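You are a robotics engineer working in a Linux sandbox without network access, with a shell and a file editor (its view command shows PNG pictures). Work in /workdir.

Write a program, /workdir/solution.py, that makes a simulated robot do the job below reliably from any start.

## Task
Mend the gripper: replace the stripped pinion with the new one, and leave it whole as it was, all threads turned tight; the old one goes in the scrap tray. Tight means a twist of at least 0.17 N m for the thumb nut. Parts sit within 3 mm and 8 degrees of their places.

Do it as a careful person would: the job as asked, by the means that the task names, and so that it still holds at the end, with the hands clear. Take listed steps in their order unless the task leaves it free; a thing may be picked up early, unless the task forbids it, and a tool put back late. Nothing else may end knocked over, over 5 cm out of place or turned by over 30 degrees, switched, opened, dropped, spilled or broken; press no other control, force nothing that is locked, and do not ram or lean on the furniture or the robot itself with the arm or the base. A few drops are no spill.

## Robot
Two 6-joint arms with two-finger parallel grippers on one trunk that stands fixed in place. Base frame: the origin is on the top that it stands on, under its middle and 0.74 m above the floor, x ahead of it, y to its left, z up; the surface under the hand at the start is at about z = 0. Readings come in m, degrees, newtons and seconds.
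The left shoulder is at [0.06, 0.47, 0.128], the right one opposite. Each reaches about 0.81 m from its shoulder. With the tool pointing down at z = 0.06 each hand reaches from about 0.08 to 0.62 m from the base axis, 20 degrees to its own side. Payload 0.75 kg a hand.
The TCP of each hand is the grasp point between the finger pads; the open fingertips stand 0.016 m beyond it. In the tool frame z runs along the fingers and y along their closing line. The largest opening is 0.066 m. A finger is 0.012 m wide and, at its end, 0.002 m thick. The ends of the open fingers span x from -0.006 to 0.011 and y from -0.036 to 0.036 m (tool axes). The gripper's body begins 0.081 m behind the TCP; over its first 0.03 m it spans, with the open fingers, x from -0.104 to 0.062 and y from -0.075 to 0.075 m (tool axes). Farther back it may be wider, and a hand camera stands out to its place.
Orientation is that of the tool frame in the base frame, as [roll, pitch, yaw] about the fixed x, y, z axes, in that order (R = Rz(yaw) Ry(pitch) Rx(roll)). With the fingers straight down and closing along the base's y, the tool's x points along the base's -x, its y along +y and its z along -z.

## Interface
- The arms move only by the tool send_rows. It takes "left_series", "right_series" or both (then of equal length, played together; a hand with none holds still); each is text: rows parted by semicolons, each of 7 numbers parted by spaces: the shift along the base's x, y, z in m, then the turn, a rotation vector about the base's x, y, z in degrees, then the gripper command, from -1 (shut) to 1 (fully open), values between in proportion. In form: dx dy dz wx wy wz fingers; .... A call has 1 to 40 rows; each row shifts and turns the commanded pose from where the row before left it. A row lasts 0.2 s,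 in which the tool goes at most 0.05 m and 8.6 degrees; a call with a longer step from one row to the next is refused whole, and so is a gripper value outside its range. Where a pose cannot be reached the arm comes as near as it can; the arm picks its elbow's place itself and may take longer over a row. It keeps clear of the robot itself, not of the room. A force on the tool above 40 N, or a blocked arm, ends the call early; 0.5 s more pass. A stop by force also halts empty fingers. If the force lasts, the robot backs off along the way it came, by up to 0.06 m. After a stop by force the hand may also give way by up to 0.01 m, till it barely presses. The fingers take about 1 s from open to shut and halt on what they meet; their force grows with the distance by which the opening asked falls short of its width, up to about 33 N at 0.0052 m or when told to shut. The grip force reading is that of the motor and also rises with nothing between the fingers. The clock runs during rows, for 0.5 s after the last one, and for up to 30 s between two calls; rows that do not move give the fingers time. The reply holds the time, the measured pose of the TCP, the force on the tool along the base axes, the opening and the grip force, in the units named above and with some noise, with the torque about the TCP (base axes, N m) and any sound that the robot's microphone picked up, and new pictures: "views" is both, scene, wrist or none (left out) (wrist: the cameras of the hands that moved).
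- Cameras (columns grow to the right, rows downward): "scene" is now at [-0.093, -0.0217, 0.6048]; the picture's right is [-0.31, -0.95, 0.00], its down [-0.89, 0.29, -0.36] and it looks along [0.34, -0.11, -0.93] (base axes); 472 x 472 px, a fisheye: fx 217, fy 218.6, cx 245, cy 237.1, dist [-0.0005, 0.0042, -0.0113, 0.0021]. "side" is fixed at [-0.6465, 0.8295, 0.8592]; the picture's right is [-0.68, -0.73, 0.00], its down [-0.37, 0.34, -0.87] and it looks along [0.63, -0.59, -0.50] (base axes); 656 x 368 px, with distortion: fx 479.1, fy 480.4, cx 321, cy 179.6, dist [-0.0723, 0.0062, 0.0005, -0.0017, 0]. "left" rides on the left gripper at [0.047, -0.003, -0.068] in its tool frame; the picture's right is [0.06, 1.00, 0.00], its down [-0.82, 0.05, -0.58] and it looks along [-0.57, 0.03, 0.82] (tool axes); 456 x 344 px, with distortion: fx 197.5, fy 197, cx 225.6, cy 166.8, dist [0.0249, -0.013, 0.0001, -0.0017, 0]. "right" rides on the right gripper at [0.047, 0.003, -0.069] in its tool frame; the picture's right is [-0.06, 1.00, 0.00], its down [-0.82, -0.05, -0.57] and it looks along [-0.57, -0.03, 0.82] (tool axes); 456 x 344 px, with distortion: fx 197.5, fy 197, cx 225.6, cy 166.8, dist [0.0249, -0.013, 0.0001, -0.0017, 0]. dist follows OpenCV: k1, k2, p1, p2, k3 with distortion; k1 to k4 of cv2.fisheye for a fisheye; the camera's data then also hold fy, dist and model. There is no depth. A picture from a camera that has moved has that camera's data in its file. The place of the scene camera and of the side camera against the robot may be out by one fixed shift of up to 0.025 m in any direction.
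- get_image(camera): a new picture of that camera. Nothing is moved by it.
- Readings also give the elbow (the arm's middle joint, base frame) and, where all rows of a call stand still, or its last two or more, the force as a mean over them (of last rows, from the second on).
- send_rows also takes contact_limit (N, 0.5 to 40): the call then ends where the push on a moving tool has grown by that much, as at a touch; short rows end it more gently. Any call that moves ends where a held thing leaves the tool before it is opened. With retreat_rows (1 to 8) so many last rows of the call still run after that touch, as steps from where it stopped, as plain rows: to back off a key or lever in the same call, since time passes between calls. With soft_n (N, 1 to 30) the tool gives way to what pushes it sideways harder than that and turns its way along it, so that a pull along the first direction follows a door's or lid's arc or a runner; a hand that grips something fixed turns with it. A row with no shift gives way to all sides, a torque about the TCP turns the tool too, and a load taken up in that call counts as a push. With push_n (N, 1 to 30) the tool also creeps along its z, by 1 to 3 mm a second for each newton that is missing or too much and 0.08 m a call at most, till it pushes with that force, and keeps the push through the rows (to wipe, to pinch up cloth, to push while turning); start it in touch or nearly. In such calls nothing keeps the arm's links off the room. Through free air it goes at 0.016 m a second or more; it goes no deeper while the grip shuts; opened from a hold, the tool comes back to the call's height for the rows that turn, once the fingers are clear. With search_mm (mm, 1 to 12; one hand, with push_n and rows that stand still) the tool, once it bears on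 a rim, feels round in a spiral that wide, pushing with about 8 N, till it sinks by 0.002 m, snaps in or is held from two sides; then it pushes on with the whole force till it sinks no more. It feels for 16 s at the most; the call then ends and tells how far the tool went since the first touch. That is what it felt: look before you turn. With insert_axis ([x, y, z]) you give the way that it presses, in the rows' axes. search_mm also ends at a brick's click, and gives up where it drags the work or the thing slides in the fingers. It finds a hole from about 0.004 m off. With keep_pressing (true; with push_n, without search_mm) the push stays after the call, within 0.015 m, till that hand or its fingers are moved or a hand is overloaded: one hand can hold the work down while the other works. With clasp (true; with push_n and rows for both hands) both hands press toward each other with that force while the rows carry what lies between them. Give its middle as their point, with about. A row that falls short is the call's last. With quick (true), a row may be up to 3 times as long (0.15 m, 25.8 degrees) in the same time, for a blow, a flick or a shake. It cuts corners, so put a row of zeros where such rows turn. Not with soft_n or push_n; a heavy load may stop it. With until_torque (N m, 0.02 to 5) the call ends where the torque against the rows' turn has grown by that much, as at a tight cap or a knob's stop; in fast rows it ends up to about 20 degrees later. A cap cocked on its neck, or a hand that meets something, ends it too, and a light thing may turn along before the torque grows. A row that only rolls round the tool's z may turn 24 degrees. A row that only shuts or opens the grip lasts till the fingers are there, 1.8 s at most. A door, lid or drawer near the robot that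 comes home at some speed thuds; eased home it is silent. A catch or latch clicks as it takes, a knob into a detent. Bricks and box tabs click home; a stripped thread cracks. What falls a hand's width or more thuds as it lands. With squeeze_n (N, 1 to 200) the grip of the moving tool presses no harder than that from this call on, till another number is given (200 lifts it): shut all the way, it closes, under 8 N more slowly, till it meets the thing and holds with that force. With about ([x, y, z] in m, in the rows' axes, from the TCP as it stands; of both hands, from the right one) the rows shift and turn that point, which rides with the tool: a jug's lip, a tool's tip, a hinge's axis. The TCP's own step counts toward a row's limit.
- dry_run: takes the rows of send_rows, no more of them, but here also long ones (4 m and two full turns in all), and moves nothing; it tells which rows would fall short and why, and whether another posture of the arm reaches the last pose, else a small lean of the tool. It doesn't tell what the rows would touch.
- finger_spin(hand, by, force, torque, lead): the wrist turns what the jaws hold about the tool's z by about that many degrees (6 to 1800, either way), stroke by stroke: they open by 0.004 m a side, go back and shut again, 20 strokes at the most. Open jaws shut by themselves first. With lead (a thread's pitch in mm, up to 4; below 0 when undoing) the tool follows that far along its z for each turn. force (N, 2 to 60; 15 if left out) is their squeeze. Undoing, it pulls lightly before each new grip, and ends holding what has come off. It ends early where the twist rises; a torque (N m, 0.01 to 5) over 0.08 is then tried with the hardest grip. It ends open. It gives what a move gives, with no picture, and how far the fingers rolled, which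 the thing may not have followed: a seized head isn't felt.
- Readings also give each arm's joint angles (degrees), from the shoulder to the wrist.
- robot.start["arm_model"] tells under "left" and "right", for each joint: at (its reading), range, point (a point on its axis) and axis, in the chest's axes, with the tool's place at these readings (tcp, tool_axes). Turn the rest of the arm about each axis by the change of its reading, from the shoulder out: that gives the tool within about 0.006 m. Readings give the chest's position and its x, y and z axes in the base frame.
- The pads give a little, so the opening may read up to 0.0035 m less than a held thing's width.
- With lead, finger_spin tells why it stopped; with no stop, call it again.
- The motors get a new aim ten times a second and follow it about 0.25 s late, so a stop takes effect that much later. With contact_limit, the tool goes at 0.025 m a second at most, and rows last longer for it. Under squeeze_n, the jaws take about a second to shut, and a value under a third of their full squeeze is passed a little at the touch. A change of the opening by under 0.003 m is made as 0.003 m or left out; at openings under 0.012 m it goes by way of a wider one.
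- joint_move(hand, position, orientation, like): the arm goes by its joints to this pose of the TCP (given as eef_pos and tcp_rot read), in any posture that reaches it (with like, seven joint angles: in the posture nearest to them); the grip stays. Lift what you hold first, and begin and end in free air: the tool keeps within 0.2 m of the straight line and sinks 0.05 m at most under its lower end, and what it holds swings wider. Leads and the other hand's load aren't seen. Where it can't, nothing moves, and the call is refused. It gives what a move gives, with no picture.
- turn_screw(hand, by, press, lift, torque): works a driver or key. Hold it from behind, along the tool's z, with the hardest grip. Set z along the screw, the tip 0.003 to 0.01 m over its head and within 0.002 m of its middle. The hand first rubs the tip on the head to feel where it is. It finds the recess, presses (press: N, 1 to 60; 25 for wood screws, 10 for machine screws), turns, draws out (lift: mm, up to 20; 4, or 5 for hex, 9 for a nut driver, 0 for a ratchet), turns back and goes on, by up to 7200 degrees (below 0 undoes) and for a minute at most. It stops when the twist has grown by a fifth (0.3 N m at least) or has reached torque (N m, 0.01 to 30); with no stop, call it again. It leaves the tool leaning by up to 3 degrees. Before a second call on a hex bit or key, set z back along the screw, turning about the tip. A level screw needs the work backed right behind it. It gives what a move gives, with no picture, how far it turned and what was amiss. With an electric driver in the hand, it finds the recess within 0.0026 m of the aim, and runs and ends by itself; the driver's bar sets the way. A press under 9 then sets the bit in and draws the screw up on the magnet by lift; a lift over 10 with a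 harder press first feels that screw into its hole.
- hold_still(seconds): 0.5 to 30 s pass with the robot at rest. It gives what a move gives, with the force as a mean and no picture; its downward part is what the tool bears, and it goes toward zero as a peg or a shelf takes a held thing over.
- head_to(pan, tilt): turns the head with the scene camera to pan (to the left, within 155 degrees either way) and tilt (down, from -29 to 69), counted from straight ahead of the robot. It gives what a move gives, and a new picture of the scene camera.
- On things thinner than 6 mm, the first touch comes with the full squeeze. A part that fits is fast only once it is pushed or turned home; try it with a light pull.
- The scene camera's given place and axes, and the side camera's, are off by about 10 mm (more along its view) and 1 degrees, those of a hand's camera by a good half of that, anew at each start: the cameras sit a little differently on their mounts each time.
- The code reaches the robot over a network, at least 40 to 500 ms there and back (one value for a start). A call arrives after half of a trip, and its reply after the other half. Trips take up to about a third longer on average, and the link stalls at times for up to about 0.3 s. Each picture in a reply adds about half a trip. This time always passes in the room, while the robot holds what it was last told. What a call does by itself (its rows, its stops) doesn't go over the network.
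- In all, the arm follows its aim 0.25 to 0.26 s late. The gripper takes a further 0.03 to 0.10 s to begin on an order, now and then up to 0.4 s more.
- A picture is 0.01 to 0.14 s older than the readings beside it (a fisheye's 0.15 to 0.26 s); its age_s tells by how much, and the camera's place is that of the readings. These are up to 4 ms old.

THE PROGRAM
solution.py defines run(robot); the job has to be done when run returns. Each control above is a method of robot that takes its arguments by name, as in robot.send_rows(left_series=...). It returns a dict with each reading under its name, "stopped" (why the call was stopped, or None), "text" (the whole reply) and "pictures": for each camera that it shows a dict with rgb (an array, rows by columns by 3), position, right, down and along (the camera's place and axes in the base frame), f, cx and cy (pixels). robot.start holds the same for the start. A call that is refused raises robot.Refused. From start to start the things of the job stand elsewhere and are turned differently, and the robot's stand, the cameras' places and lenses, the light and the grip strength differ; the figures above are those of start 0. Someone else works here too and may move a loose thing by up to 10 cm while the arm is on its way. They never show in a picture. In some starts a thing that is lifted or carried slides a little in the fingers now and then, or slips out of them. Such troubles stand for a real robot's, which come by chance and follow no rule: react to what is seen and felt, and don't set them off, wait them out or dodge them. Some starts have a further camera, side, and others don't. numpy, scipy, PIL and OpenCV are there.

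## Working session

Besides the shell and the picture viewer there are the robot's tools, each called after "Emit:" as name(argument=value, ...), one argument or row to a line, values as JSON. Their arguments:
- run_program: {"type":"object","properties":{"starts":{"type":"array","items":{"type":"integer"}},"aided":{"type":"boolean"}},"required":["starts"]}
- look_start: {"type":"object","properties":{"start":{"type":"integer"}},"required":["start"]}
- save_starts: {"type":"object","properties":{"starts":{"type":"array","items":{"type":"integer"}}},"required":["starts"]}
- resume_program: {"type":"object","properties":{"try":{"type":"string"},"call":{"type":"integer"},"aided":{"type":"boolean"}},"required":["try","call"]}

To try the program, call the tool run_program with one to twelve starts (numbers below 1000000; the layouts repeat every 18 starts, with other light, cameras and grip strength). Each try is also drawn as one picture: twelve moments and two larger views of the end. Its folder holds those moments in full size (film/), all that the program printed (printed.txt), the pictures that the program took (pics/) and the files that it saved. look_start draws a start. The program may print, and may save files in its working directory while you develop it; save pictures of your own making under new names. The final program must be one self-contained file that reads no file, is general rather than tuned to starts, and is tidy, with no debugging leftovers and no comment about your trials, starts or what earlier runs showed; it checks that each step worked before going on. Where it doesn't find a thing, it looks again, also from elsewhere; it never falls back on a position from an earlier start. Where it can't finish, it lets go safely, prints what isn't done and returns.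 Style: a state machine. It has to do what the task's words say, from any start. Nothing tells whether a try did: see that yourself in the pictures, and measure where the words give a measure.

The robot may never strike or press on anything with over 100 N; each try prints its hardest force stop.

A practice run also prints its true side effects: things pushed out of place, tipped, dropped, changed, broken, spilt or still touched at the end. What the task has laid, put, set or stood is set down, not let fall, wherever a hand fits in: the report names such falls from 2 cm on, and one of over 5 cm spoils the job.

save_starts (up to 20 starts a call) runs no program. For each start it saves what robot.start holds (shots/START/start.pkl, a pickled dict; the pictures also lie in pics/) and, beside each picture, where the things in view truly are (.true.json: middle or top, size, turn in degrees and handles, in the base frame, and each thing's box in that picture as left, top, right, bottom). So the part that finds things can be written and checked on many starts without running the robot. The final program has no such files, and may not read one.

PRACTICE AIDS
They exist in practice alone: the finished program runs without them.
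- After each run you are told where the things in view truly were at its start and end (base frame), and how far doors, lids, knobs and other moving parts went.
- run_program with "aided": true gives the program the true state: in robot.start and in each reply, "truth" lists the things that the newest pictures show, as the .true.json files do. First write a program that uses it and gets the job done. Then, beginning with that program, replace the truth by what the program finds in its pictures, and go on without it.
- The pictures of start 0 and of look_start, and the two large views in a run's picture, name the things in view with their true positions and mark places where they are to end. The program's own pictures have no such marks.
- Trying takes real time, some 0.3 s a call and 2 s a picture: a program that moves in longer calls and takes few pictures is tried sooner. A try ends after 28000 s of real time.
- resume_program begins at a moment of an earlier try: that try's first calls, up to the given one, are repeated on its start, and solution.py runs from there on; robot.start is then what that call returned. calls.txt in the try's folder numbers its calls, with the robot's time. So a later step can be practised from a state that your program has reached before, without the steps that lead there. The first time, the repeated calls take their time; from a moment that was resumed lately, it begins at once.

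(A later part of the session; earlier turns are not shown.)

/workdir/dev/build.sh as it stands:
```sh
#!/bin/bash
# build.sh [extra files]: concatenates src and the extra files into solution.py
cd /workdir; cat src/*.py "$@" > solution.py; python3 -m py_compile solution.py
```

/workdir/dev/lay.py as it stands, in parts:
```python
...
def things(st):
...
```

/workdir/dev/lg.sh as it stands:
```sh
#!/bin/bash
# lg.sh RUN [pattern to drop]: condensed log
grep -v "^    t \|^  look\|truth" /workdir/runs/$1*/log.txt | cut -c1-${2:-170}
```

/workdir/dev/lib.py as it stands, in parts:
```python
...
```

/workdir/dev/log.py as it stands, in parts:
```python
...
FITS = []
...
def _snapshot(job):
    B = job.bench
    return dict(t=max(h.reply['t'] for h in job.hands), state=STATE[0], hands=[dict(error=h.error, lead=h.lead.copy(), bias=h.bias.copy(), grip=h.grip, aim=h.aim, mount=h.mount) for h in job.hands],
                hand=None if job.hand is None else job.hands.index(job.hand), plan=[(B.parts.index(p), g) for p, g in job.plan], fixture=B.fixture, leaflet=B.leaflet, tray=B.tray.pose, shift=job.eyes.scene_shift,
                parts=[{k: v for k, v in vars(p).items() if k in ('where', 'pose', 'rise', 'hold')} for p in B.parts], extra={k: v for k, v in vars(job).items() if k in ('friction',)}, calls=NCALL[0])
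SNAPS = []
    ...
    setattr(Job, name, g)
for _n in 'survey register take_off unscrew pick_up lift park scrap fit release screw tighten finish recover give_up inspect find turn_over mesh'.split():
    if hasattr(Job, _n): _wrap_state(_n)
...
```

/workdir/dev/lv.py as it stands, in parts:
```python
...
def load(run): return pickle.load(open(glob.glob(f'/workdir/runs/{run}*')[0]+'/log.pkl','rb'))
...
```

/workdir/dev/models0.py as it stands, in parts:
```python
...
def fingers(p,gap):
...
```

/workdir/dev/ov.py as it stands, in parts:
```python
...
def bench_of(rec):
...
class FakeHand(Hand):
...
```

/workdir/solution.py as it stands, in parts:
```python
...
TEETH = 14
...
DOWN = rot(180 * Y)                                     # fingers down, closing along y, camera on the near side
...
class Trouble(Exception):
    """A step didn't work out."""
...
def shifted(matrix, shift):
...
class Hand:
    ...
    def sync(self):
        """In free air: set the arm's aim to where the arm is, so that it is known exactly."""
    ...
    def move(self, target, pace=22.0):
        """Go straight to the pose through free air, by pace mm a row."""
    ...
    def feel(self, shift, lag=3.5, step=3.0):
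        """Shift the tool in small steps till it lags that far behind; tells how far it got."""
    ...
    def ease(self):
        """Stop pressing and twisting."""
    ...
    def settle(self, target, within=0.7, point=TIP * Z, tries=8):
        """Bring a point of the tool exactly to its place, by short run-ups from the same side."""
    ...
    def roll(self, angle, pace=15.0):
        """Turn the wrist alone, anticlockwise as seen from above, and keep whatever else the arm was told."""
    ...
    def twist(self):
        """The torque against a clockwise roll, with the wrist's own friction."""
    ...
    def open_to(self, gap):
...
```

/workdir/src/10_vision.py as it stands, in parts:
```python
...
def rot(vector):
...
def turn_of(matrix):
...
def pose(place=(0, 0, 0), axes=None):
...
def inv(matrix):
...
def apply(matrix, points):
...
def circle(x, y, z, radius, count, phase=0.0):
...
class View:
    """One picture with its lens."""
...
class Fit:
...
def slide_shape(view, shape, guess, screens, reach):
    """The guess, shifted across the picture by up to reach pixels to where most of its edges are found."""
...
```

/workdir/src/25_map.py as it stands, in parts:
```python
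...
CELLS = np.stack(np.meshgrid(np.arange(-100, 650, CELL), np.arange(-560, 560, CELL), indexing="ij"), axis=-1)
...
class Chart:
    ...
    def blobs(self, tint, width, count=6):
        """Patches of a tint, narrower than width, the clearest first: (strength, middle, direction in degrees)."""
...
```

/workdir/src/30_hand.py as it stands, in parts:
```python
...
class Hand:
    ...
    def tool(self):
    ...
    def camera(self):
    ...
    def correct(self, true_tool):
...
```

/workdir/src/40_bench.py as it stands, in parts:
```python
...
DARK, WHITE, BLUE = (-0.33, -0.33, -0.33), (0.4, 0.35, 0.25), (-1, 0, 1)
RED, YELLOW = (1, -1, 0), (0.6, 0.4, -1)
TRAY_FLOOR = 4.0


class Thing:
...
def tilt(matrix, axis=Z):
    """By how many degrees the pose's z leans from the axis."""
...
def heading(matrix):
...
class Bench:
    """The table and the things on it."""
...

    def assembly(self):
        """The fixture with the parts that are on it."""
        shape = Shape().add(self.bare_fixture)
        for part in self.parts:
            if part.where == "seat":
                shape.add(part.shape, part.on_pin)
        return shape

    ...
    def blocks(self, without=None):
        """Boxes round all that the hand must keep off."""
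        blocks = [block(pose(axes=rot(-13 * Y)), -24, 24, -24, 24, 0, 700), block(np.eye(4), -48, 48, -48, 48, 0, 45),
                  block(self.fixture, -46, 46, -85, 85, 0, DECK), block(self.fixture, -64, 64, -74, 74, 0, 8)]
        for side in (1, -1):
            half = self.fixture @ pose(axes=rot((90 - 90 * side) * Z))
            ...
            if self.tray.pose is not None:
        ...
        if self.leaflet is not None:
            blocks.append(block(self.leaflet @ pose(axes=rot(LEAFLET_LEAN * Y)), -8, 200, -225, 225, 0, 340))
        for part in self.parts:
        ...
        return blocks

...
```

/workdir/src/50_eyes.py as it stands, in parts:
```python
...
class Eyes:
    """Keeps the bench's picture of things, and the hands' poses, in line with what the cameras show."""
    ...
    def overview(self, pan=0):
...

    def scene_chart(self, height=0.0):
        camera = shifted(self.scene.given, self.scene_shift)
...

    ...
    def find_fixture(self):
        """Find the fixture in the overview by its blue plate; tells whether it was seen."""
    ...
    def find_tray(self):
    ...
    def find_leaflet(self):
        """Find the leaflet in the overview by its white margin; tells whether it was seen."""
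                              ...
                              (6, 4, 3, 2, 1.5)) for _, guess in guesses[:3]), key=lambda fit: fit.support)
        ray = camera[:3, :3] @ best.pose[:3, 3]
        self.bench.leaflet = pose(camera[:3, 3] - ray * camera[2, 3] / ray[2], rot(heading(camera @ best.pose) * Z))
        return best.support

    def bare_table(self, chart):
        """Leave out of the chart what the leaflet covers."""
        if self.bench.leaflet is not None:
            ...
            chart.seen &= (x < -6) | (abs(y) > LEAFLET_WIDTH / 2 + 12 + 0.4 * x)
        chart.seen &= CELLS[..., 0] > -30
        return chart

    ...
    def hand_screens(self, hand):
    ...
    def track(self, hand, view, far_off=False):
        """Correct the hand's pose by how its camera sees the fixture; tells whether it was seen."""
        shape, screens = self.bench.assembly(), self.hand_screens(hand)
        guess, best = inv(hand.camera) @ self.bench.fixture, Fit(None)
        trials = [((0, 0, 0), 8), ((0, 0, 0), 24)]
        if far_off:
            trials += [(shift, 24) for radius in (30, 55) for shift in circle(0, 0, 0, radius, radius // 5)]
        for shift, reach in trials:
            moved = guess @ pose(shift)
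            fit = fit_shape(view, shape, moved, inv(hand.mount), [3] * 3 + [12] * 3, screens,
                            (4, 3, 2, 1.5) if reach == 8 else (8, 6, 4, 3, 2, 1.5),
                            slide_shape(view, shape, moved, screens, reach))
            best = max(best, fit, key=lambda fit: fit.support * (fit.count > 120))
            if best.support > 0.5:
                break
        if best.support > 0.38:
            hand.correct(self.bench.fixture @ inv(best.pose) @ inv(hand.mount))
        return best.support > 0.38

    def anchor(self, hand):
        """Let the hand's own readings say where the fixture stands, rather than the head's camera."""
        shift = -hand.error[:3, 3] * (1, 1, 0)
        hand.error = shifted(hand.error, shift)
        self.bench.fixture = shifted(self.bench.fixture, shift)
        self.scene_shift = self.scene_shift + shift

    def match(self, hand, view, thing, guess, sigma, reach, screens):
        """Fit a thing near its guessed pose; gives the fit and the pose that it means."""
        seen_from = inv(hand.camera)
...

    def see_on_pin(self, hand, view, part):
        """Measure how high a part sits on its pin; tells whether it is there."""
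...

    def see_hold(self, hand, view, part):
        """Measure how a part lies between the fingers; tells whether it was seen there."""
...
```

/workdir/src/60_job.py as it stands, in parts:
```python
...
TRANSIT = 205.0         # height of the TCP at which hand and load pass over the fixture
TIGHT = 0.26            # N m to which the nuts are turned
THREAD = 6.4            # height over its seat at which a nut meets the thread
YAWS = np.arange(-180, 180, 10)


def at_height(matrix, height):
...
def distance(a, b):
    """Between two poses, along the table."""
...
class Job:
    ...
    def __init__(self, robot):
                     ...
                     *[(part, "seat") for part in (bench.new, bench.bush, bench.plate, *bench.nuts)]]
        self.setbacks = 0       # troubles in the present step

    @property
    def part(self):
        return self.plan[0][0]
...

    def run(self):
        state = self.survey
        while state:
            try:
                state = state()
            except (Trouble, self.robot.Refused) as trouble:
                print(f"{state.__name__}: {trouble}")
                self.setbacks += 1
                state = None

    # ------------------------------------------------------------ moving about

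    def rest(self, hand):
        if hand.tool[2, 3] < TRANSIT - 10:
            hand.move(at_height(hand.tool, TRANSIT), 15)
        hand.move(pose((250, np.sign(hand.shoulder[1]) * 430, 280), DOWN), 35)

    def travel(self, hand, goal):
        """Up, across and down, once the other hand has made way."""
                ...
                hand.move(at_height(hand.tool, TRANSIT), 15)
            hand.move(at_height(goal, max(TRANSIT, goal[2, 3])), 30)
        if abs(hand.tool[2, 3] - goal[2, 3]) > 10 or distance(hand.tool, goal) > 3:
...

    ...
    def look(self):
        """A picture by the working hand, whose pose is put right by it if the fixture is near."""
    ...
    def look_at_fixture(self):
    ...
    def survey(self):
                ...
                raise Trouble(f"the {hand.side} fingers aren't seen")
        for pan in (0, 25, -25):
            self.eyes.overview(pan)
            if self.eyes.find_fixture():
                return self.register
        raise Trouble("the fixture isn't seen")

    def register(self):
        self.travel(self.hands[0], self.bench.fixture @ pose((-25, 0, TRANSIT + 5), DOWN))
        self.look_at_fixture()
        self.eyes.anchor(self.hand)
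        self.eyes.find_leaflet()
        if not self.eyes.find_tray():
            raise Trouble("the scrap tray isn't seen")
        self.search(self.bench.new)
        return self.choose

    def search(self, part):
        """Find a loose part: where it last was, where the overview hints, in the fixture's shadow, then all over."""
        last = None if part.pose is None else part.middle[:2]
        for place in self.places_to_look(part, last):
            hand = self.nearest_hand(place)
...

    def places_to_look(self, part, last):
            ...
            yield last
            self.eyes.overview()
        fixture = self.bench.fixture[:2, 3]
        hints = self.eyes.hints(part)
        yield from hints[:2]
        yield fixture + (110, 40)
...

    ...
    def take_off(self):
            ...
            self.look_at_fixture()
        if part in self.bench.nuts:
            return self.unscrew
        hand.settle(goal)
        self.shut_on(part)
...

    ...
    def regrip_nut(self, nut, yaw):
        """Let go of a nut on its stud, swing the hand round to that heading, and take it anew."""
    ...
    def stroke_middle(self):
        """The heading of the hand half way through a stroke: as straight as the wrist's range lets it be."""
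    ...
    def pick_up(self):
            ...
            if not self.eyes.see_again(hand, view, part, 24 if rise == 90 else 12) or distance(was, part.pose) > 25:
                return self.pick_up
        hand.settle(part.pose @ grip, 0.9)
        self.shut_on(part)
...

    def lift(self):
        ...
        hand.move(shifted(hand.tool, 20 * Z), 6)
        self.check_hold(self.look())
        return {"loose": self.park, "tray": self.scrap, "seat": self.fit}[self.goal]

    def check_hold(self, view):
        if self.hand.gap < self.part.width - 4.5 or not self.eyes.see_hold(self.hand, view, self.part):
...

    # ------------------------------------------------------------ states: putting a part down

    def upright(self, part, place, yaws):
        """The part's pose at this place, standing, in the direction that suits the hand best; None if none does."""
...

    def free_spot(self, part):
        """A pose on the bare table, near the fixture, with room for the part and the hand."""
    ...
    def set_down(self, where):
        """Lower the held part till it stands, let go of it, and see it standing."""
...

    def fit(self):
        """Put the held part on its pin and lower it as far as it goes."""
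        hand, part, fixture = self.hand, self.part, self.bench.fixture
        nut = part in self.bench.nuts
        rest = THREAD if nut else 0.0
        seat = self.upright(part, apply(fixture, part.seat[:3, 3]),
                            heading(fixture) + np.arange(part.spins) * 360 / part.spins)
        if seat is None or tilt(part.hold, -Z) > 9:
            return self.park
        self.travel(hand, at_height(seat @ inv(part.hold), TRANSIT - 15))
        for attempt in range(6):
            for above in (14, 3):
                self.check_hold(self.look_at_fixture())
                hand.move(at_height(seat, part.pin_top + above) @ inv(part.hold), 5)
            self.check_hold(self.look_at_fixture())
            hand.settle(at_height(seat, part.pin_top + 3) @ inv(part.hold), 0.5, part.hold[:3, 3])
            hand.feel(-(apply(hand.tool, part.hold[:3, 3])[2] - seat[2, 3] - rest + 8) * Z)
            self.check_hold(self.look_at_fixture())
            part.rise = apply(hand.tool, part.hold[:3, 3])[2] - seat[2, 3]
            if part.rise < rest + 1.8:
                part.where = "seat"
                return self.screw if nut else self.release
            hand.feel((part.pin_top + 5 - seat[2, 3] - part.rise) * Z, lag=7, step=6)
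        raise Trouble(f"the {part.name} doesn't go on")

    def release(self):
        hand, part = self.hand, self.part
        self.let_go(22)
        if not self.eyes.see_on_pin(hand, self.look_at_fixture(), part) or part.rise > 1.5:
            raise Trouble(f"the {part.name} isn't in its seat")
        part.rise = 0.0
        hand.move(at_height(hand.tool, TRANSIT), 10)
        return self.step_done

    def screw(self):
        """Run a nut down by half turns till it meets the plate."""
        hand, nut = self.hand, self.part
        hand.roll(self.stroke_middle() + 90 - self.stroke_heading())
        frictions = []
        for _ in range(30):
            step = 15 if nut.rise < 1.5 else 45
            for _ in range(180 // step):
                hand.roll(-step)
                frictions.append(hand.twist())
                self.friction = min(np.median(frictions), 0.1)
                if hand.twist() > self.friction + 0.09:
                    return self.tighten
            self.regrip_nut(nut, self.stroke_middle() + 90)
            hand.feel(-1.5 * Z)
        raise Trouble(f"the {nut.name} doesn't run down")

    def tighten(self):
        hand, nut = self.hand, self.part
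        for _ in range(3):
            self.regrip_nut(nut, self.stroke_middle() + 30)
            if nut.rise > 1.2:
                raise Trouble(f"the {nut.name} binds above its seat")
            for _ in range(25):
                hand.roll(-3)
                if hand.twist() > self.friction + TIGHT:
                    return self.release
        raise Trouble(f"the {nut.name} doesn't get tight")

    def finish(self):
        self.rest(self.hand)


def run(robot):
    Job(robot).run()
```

```bash
cd /workdir; python3 - <<'E'
p='src/50_eyes.py'; s=open(p).read()
s=s.replace('''        ray = camera[:3, :3] @ best.pose[:3, 3]
        self.bench.leaflet = pose(camera[:3, 3] - ray * camera[2, 3] / ray[2], rot(heading(camera @ best.pose) * Z))
        return best.support
''','''        if best.support > 0.6:
            ray, facing = camera[:3, :3] @ best.pose[:3, 3], rot(heading(camera @ best.pose) * Z)
            self.bench.leaflet = pose(camera[:3, 3] - ray * camera[2, 3] / ray[2], facing)
        return best.support > 0.6
''')
s=s.replace('''        """Leave out of the chart what the leaflet covers."""''','''        """Leave out of the chart what the leaflet covers and what lies beyond the hands' ground."""''')
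s=s.replace('''        chart.seen &= CELLS[..., 0] > -30
''','''        chart.seen &= (CELLS[..., 0] > -30) & (CELLS[..., 0] < FAR) & (abs(CELLS[..., 1]) < WIDE)
''')
a=s.index("        guess, best = inv(hand.camera) @ self.bench.fixture, Fit(None)"); b=s.index("    def anchor")
s=s[:a]+'''        guess, best = inv(hand.camera) @ self.bench.fixture, Fit(None)

        def tried(near, start, reaches):
            fit = fit_shape(view, shape, near, inv(hand.mount), [3] * 3 + [12] * 3, screens, reaches, start)
            return max(best, fit, key=lambda fit: fit.support * (fit.count > 120))

        trials = [((0, 0, 0), 8), ((0, 0, 0), 24)]
        if far_off:
            trials += [(shift, 24) for radius in (30, 55) for shift in circle(0, 0, 0, radius, radius // 5)]
        for shift, reach in trials:
            moved = guess @ pose(shift)
            best = tried(moved, slide_shape(view, shape, moved, screens, reach), (8, 6, 4, 3, 2, 1.5)[2 * (reach == 8):])
            for _ in range(3 * (0.3 < best.support < 0.7)):     # the racks' teeth also match a pitch or two further on
                before = best
                for side in (-1, 1):
                    best = tried(moved, before.pose @ pose(side * RACK_PITCH * Y), (4, 3, 2, 1.5))
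                if best.support < before.support + 0.02:
                    break
            if best.support > 0.52:
                break
        if best.support > 0.38:
            hand.correct(self.bench.fixture @ inv(best.pose) @ inv(hand.mount))
        return best.support > 0.38

'''+s[b:]
open(p,'w').write(s)
p='src/40_bench.py'; s=open(p).read()
s=s.replace("TRAY_FLOOR = 4.0\n","TRAY_FLOOR = 4.0\nFAR, WIDE = 440.0, 410.0        # how far ahead and to either side the hands work\n")
s=s.replace("-8, 200, -225, 225, 0, 340))","-8, 200, -222, 222, 0, 315))")
open(p,'w').write(s)
E
cat > /tmp/a.py <<'E'
exec(open('/workdir/dev/ov.py').read().split("if __name__")[0])
import time
L=load('016_start13')
for i in (72,73,74,76):
    r=L[i]; B=bench_of(r); h=FakeHand(r); E=Eyes(None,B); FITS=[]
    _f=fit_shape
    def fit_shape(*a,**k):
        f=_f(*a,**k); FITS.append(round(float(f.support),2)); return f
    t=time.time(); ok=E.track(h,View(r['picture']),True); fit_shape=_f
    print(ok,FITS,h.error[:3,3],turn_of(h.error),apply(h.tool@B.new.hold,10*Z),[x['centre'] for x in r['truth'] if x['name']=='new pinion'],B.fixture[:2,3],round(time.time()-t,2))
from lay import things
for st in (0,5,7,9,13,16):
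    r=[x for x in load(f'016_start{st}') if x['side']=='scene'][0]; v=View(r['picture'])
    B=Bench(); E=Eyes(None,B); E.scene=v; E.find_fixture()
    d=1000*np.array(things(st)['bridge plate']['centre'][:2])-B.fixture[:2,3]; E.scene_shift[:2]+=d; B.fixture[:2,3]+=d
    E.find_leaflet(); chart=E.bare_table(E.scene_chart(10))
    print(st,things(st)['new pinion']['centre'][:2],[(round(float(s),2),p.round()) for s,p,_ in chart.blobs(WHITE,46,5)])
E
OPENBLAS_NUM_THREADS=1 python3 /tmp/a.py | sed 's/array//g'
```

```text
True [0.49, 0.43, 0.79, 0.49, 0.45] [-3.39 -5.8  -2.33] [-1.53  1.49 -0.47] [188.34 -32.09 170.18] [[0.187, -0.028, 0.171]] [190.85 -23.77] 0.41
True [0.5, 0.46, 0.79, 0.5, 0.48] [-3.18 -5.46 -2.68] [-1.55  1.54 -0.22] [192.21 -30.33 139.88] [[0.191, -0.027, 0.14]] [190.85 -23.77] 0.32
True [0.48, 0.46, 0.78, 0.48, 0.44] [-3.36 -5.55 -2.83] [-1.53  1.47 -0.16] [191.24 -30.42 131.41] [[0.19, -0.027, 0.132]] [190.85 -23.77] 0.31
True [0.48, 0.45, 0.8, 0.49, 0.47] [-3.38 -5.56 -2.53] [-1.56  1.48 -0.17] [191.91 -31.61 134.  ] [[0.191, -0.028, 0.135]] [190.85 -23.77] 0.3
0 [0.196, 0.231] [(0.17, ([194., 235.])), (0.11, ([ 55., -24.])), (0.09, ([  96., -237.])), (0.08, ([  73., -337.])), (0.06, ([ 351., -142.]))]
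5 [0.232, 0.005] [(0.13, ([241.,  -1.])), (0.1, ([103., -73.])), (0.09, ([ 57., -24.])), (0.07, ([ 163., -143.])), (0.07, ([ 157., -162.]))]
7 [0.091, 0.22] [(0.17, ([ 90., 220.])), (0.09, ([ 137., -189.])), (0.09, ([ 59., -25.])), (0.08, ([ 357., -180.])), (0.08, ([103., -81.]))]
9 [0.231, 0.185] [(0.28, ([234., 189.])), (0.07, ([ 63., -26.])), (0.06, ([288., 191.])), (0.06, ([299.,  92.]))]
13 [0.274, 0.192] [(0.15, ([276., 194.])), (0.13, ([  82., -338.])), (0.08, ([ 136., -134.])), (0.08, ([376.,  49.])), (0.07, ([94.,  5.]))]
16 [0.314, 0.184] [(0.16, ([317., 189.])), (0.08, ([ 137., -346.])), (0.08, ([94.,  5.])), (0.08, ([ 166., -130.])), (0.07, ([293.,  32.]))]
```

```bash
cd /workdir; dev/lg.sh 016_start9 200 | head; grep -n "look\|truth" runs/016_start9/log.txt | cut -c1-120 | head -20; OPENBLAS_NUM_THREADS=1 python3 dev/ov.py 016_start9 3 1.1 0 4:
```

```text
STATE 0 survey far thumb nut loose t 0.0 calls 2
STATE 1 register far thumb nut loose t 19.4 calls 14
    track  True [((0.76), 1347)] 1 err [8.49 2.45 1.49] [ 1.68  0.85 -0.33] 0.2s
      TEXT stops so far: 1, the hardest at 92 N
TROUBLE register Trouble('the left arm was stopped: stopped in row 6 (left hand): the force on the tool passed its limit at 92 N (the readings are from after the stop); the commanded pose is now the m
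9:  look 0 right t 10.3
10:    truth [('new pinio', [231, 185, 16], -162.0, 29), ('bridge pl', [140, 30, 110], -90.0, 0), ('thumb nut', [104, 30
15:  look 1 left t 19.4
16:    truth [('new pinio', [231, 185, 16], -162.0, 29), ('bridge pl', [140, 30, 110], -90.0, 0), ('thumb nut', [104, 30
17:  look 2 scene
23:  look 3 right t 33.3
24:    truth [('new pinio', [231, 185, 16], -162.0, 29), ('bridge pl', [140, 30, 110], -90.0, 0), ('thumb nut', [104, 30Traceback (most recent call last):
  File "/workdir/dev/ov.py", line 26, in <module>
    grid([picture(L[i],float(sys.argv[3]),int(sys.argv[4])) for i in idx],int(sys.argv[2]))
    ~~~~^^^^^^^^^^^^^^^^^^^^^^^^^^^^^^^^^^^^^^^^^^^^^^^^^^^^^^^^^^^^^^^^^^^^^^^^^^^^^^^^^^^
  File "/workdir/dev/lv.py", line 4, in grid
    h=max(i.shape[0] for i in ims); w=max(i.shape[1] for i in ims); rows=(len(ims)+cols-1)//cols
ValueError: max() iterable argument is empty
```

View /tmp/m.png

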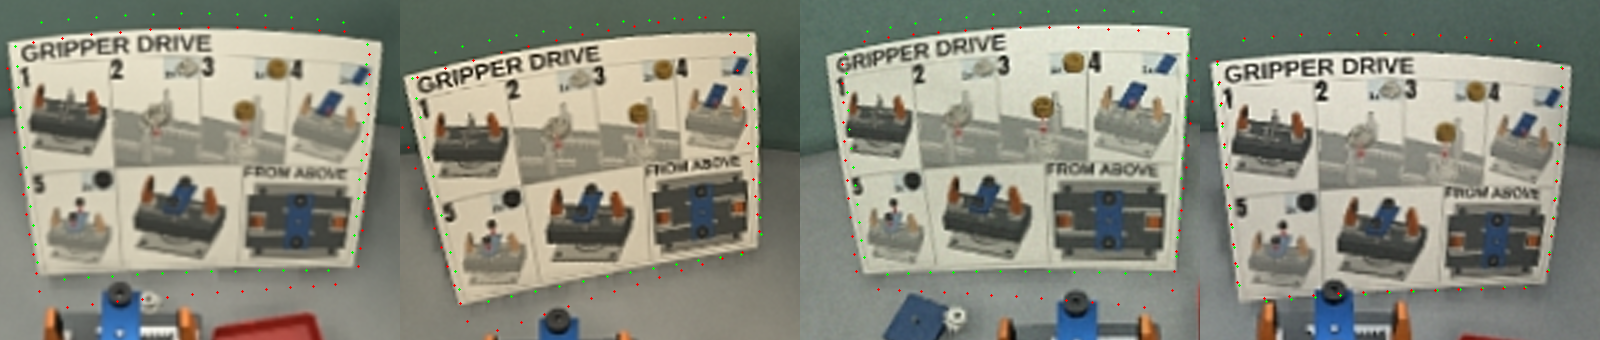

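```bash
cd /workdir; python3 - <<'E'
p='src/60_job.py'; s=open(p).read()
def swap(a,b,new):
    global s
    i=s.index(a); j=s.index(b,i) if b else len(s); s=s[:i]+new+s[j:]
s=s.replace("TIGHT = 0.26            # N m to which the nuts are turned","TIGHT = 0.23            # N m that a nut must resist, twice running, to count as tight")
s=s.replace("YAWS = ","PATIENCE = 8            # setbacks that one step may have\nYAWS = ")
s=s.replace('''        self.setbacks = 0       # troubles in the present step
''','''        self.setbacks = 0       # troubles in the present step
        self.surveyed = False
        self.friction = 0.1     # N m that the wrist reads while a nut runs freely
''')
swap("    def run(self):","    # ------------------------------------------------------------ moving about",'''    def run(self):
        state = self.survey
        while state:
            try:
                state = state()
            except (Trouble, self.robot.Refused) as trouble:
                print(f"{state.__name__}: {trouble}")
                self.setbacks += 1
                if state in (self.give_up, self.finish):
                    state = None
                else:
                    state = self.recover if self.setbacks <= PATIENCE else self.give_up
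        for part, goal in self.plan:
            print(f"Not done: the {part.name} is still to be {TO_BE[goal]}.")

''')
s=s.replace("YAWS = np.arange(-180, 180, 10)\n",'YAWS = np.arange(-180, 180, 10)\nTO_BE = {"loose": "taken off", "tray": "put in the scrap tray", "seat": "fitted"}\n')
s=s.replace("DOWN), 35)","DOWN), 28)").replace("goal[2, 3])), 30)","goal[2, 3])), 24)")
swap("        for pan in (0, 25, -25):","    def search(self",'''        for pan in (0, 25, -25):
            self.eyes.overview(pan)
            if self.eyes.find_fixture():
                return self.register
        raise Trouble("the fixture isn't seen")

    def register(self):
        self.travel(self.hands[0], self.bench.fixture @ pose((-25, 0, TRANSIT + 5), DOWN))
        self.look_at_fixture()
        self.eyes.anchor(self.hand)
        for find, name in ((self.eyes.find_leaflet, "leaflet"), (self.eyes.find_tray, "scrap tray")):
            if not find():
                self.rest(self.hand)
                if not self.eyes.look_round(find):
                    print(f"The {name} isn't seen so far.")
        self.search(self.bench.new)
        self.surveyed, self.setbacks = True, 0
        return self.choose

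''')
s=s.replace('''        if part in self.bench.nuts:
            return self.unscrew
''','''        if part in self.bench.nuts:
            return self.screw if self.goal == "seat" else self.unscrew
''')
s=s.replace('''                return self.pick_up
        hand.settle(part.pose @ grip, 0.9)''','''                raise Trouble(f"the {part.name} isn't where it was")
        hand.settle(part.pose @ grip, 0.9)''')
swap("    def check_hold(self","    # ------------------------------------------------------------ states: putting",'''    def holding(self):
        return self.part.where == "hand" and self.hand.grip < 0 and self.hand.gap > self.part.width - 4.5

    def check_hold(self, view):
        """Tells whether the picture shows how the part lies in the fingers."""
        if not self.holding():
            raise Trouble(f"the {self.part.name} has slipped out")
        return self.eyes.see_hold(self.hand, view, self.part)

''')
s=s.replace('''        self.check_hold(self.look())
        return {"loose": self.park, "tray": self.scrap, "seat": self.fit}[self.goal]
''','''        return self.carry

    def carry(self):
        """Go on with the held part; one that lies badly in the fingers is put down, to be taken anew."""
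        seen = self.check_hold(self.look())
        if self.goal == "tray":
            return self.scrap
        return self.fit if self.goal == "seat" and seen and tilt(self.part.hold, -Z) < 9 else self.park
''')
swap("    def fit(self):","    def release(self):",'''    def fit(self):
        """Put the held part on its pin and lower it as far as it goes."""
        hand, part, fixture = self.hand, self.part, self.bench.fixture
        rest = THREAD if part in self.bench.nuts else 0.0
        seat = self.upright(part, apply(fixture, part.seat[:3, 3]),
                            heading(fixture) + np.arange(part.spins) * 360 / part.spins)
        if seat is None:
            return self.park
        self.travel(hand, at_height(seat @ inv(part.hold), TRANSIT - 15))
        for offset in ((0, 0, 0), (0, 0, 0), *circle(0, 0, 0, 1.4, 5)):
            over = shifted(at_height(seat, part.pin_top + 3), offset)
            for above in (11, 0, None):
                if not self.check_hold(self.look_at_fixture()) or tilt(part.hold, -Z) > 12:
                    return self.park
                if above is not None:
                    hand.move(shifted(over, above * Z) @ inv(part.hold), 5)
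            hand.settle(over @ inv(part.hold), 0.5, part.hold[:3, 3])
            self.lower(rest)
            for angle in (6, -12, 19, -26) if part.spins == TEETH else ():
                if 1.8 < part.rise < 12:
                    hand.roll(angle, 5)
                    self.lower(rest)
            if part.rise < rest + 1.8:
                part.where = "seat"
                return self.screw if rest else self.release
            hand.feel((part.pin_top + 5 - seat[2, 3] - part.rise) * Z, lag=7, step=6)
        raise Trouble(f"the {part.name} doesn't go on")

    def lower(self, rise):
        """Lower the held part along its pin, to that height over its seat if it will go, and measure where it is."""
        hand, part = self.hand, self.part
        hand.feel((part.seat[2, 3] + rise - 8 - (hand.tool @ part.hold)[2, 3]) * Z)
        self.check_hold(self.look_at_fixture())
        part.rise = (hand.tool @ part.hold)[2, 3] - part.seat[2, 3]

''')
swap("    def screw(self):","def run(robot)",'''    def screw(self):
        """Run a nut down by half turns till it meets the plate; one that binds on the way is taken off again."""
        hand, nut = self.hand, self.part
        frictions, binds = [], 0
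        for _ in range(30):
            self.regrip_nut(nut, self.stroke_middle() + 90)
            if nut.rise > THREAD - 1.4:
                hand.feel(-1.5 * Z)
            step, width = 15 if nut.rise < 1.3 else 36, hand.gap
            for _ in range(180 // step):
                hand.roll(-step)
                frictions.append(hand.twist())
                self.friction = min(np.median(frictions), 0.1)
                if hand.twist() > self.friction + 0.09 or hand.gap < width - 0.8:
                    binds += 1
                    if nut.rise < 1.3:
                        return self.tighten
                    break
            if binds > 3:
                break
        self.setbacks += 1
        return self.unscrew if self.setbacks <= PATIENCE else self.give_up

    def tighten(self):
        """Turn the nut on by small steps, and feel the twist after each."""
        hand, nut = self.hand, self.part
        for _ in range(6):
            self.regrip_nut(nut, self.stroke_middle() + 45)
            twists, width = [0.0], hand.gap
            while len(twists) < 30 and hand.gap > width - 0.8:
                hand.roll(-3)
                twists.append(hand.twist() - self.friction)
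                fingers_slip = len(twists) > 10 and min(twists[-8:]) > 0.85 * TIGHT
                if min(twists[-2:]) > TIGHT or fingers_slip:
                    return self.release
        raise Trouble(f"the {nut.name} doesn't get tight")

    # ------------------------------------------------------------ states: setbacks and the end

    def back_off(self):
        """Rise clear of things; a part that is stuck on its pin is left there."""
        hand, part = self.hand, self.part
        hand.ease()
        if self.holding():
            on_pin = distance(hand.tool @ part.hold, self.bench.fixture @ part.seat) < 5
            if hand.tool[2, 3] < TRANSIT - 30 and hand.feel(24 * Z, lag=7, step=6) < 17 and on_pin:
                part.where, part.rise = "seat", (hand.tool @ part.hold)[2, 3] - part.seat[2, 3]
                hand.ease()
        elif part.where == "hand":
            part.where, part.pose = "lost", hand.tool @ part.hold
        if not self.holding() and hand.gap < part.width + 5:
            hand.open_to(part.opening - 2)
        if hand.tool[2, 3] < TRANSIT - 10:
            hand.move(at_height(hand.tool, TRANSIT), 6)
        hand.sync()

    def recover(self):
        """Get clear, and take up the step again from where the part has got to."""
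        if self.hand is not None:
            self.back_off()
        if not self.surveyed:
            return self.survey
        return self.carry if self.holding() else self.locate

    def locate(self):
        """Look whether the part is on its pin; if not, it counts as lost."""
        part = self.part
        if part.where == "seat" or (part.pose is not None and distance(part.pose, self.bench.fixture) < 90):
            part.where = "lost"
            self.travel(self.hand, self.bench.fixture @ pose((part.seat[0, 3], 0, TRANSIT - 25), DOWN))
            self.hand.open_to(66)
            view = self.look_at_fixture()
            if self.eyes.see_on_pin(self.hand, view, part, anywhere=True):
                part.where = "seat"
            else:
                part.pose = self.bench.fixture @ part.seat
        return self.choose

    def give_up(self):
        """Put down what is held, and get the hands clear."""
        if self.hand is not None:
            self.back_off()
            if self.holding():
                self.set_down(self.free_spot(self.part))
        return self.finish

    def finish(self):
        if self.hand is not None:
            self.rest(self.hand)


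''')
open(p,'w').write(s)
p='src/50_eyes.py'; s=open(p).read()
s=s.replace('''    def scene_chart(self''','''    def look_round(self, find):
        """Take overviews in several directions till the finder sees its thing; tells whether it did."""
        for pan in (0, 25, -25):
            self.overview(pan)
            if find():
                return True
        return False

    def scene_chart(self''',1)
swap("    def see_on_pin(self","    def see_hold",'''    def see_on_pin(self, hand, view, part, anywhere=False):
        """Measure how high a part sits on its pin; tells whether it is there."""
        screens = self.hand_screens(hand) + [(self.bench.assembly(part), inv(hand.camera) @ self.bench.fixture, -0.3)]
        rises = np.arange(0, part.pin_top - part.seat[2, 3], 2.5) if anywhere else part.rise + np.array((0, -2.5, 2.5))
        fits = [self.match(hand, view, part, shifted(self.bench.fixture @ part.seat, rise * Z),
                           (1, 1, 3, 0.3, 0.3, 3), 0, screens) for rise in rises]
        fit, found = max(fits, key=lambda pair: pair[0].support)
        if fit.support > 0.4:
            part.rise = found[2, 3] - part.seat[2, 3]
        return fit.support > 0.4

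''')
open(p,'w').write(s)
p='src/40_bench.py'; s=open(p).read()
s=s.replace('''    def assembly(self):''','''    def assembly(self, without=None):''').replace('''            if part.where == "seat":
                shape.add''','''            if part.where == "seat" and part is not without:
                shape.add''')
open(p,'w').write(s)
p='src/60_job.py'; s=open(p).read()
s=s.replace('''        for pan in (0, 25, -25):
            self.eyes.overview(pan)
            if self.eyes.find_fixture():
                return self.register
        raise Trouble("the fixture isn't seen")
''','''        if not self.eyes.look_round(self.eyes.find_fixture):
            raise Trouble("the fixture isn't seen")
        return self.register
''')
s=s.replace('''            self.eyes.overview()
            if not self.eyes.find_tray():
                continue
''','''            if not self.eyes.look_round(self.eyes.find_tray):
                self.rest(hand)
                continue
''')
open(p,'w').write(s)
p='dev/log.py'; s=open(p).read()
s=s.replace("recover give_up inspect find turn_over mesh","recover give_up locate carry")
s=s.replace("if k in ('friction',)","if k in ('friction', 'surveyed')")
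open(p,'w').write(s)
E
dev/build.sh dev/log.py; python3 -m pyflakes solution.py 2>/dev/null | head; tail -5 runs/016_start5/calls.txt | cut -c1-150
```

```text
889 1621.7 s send_rows
890 1623.2 s send_rows
891 1624.8 s send_rows
892 1624.8 s get_image
893 1627.2 s send_rows
```

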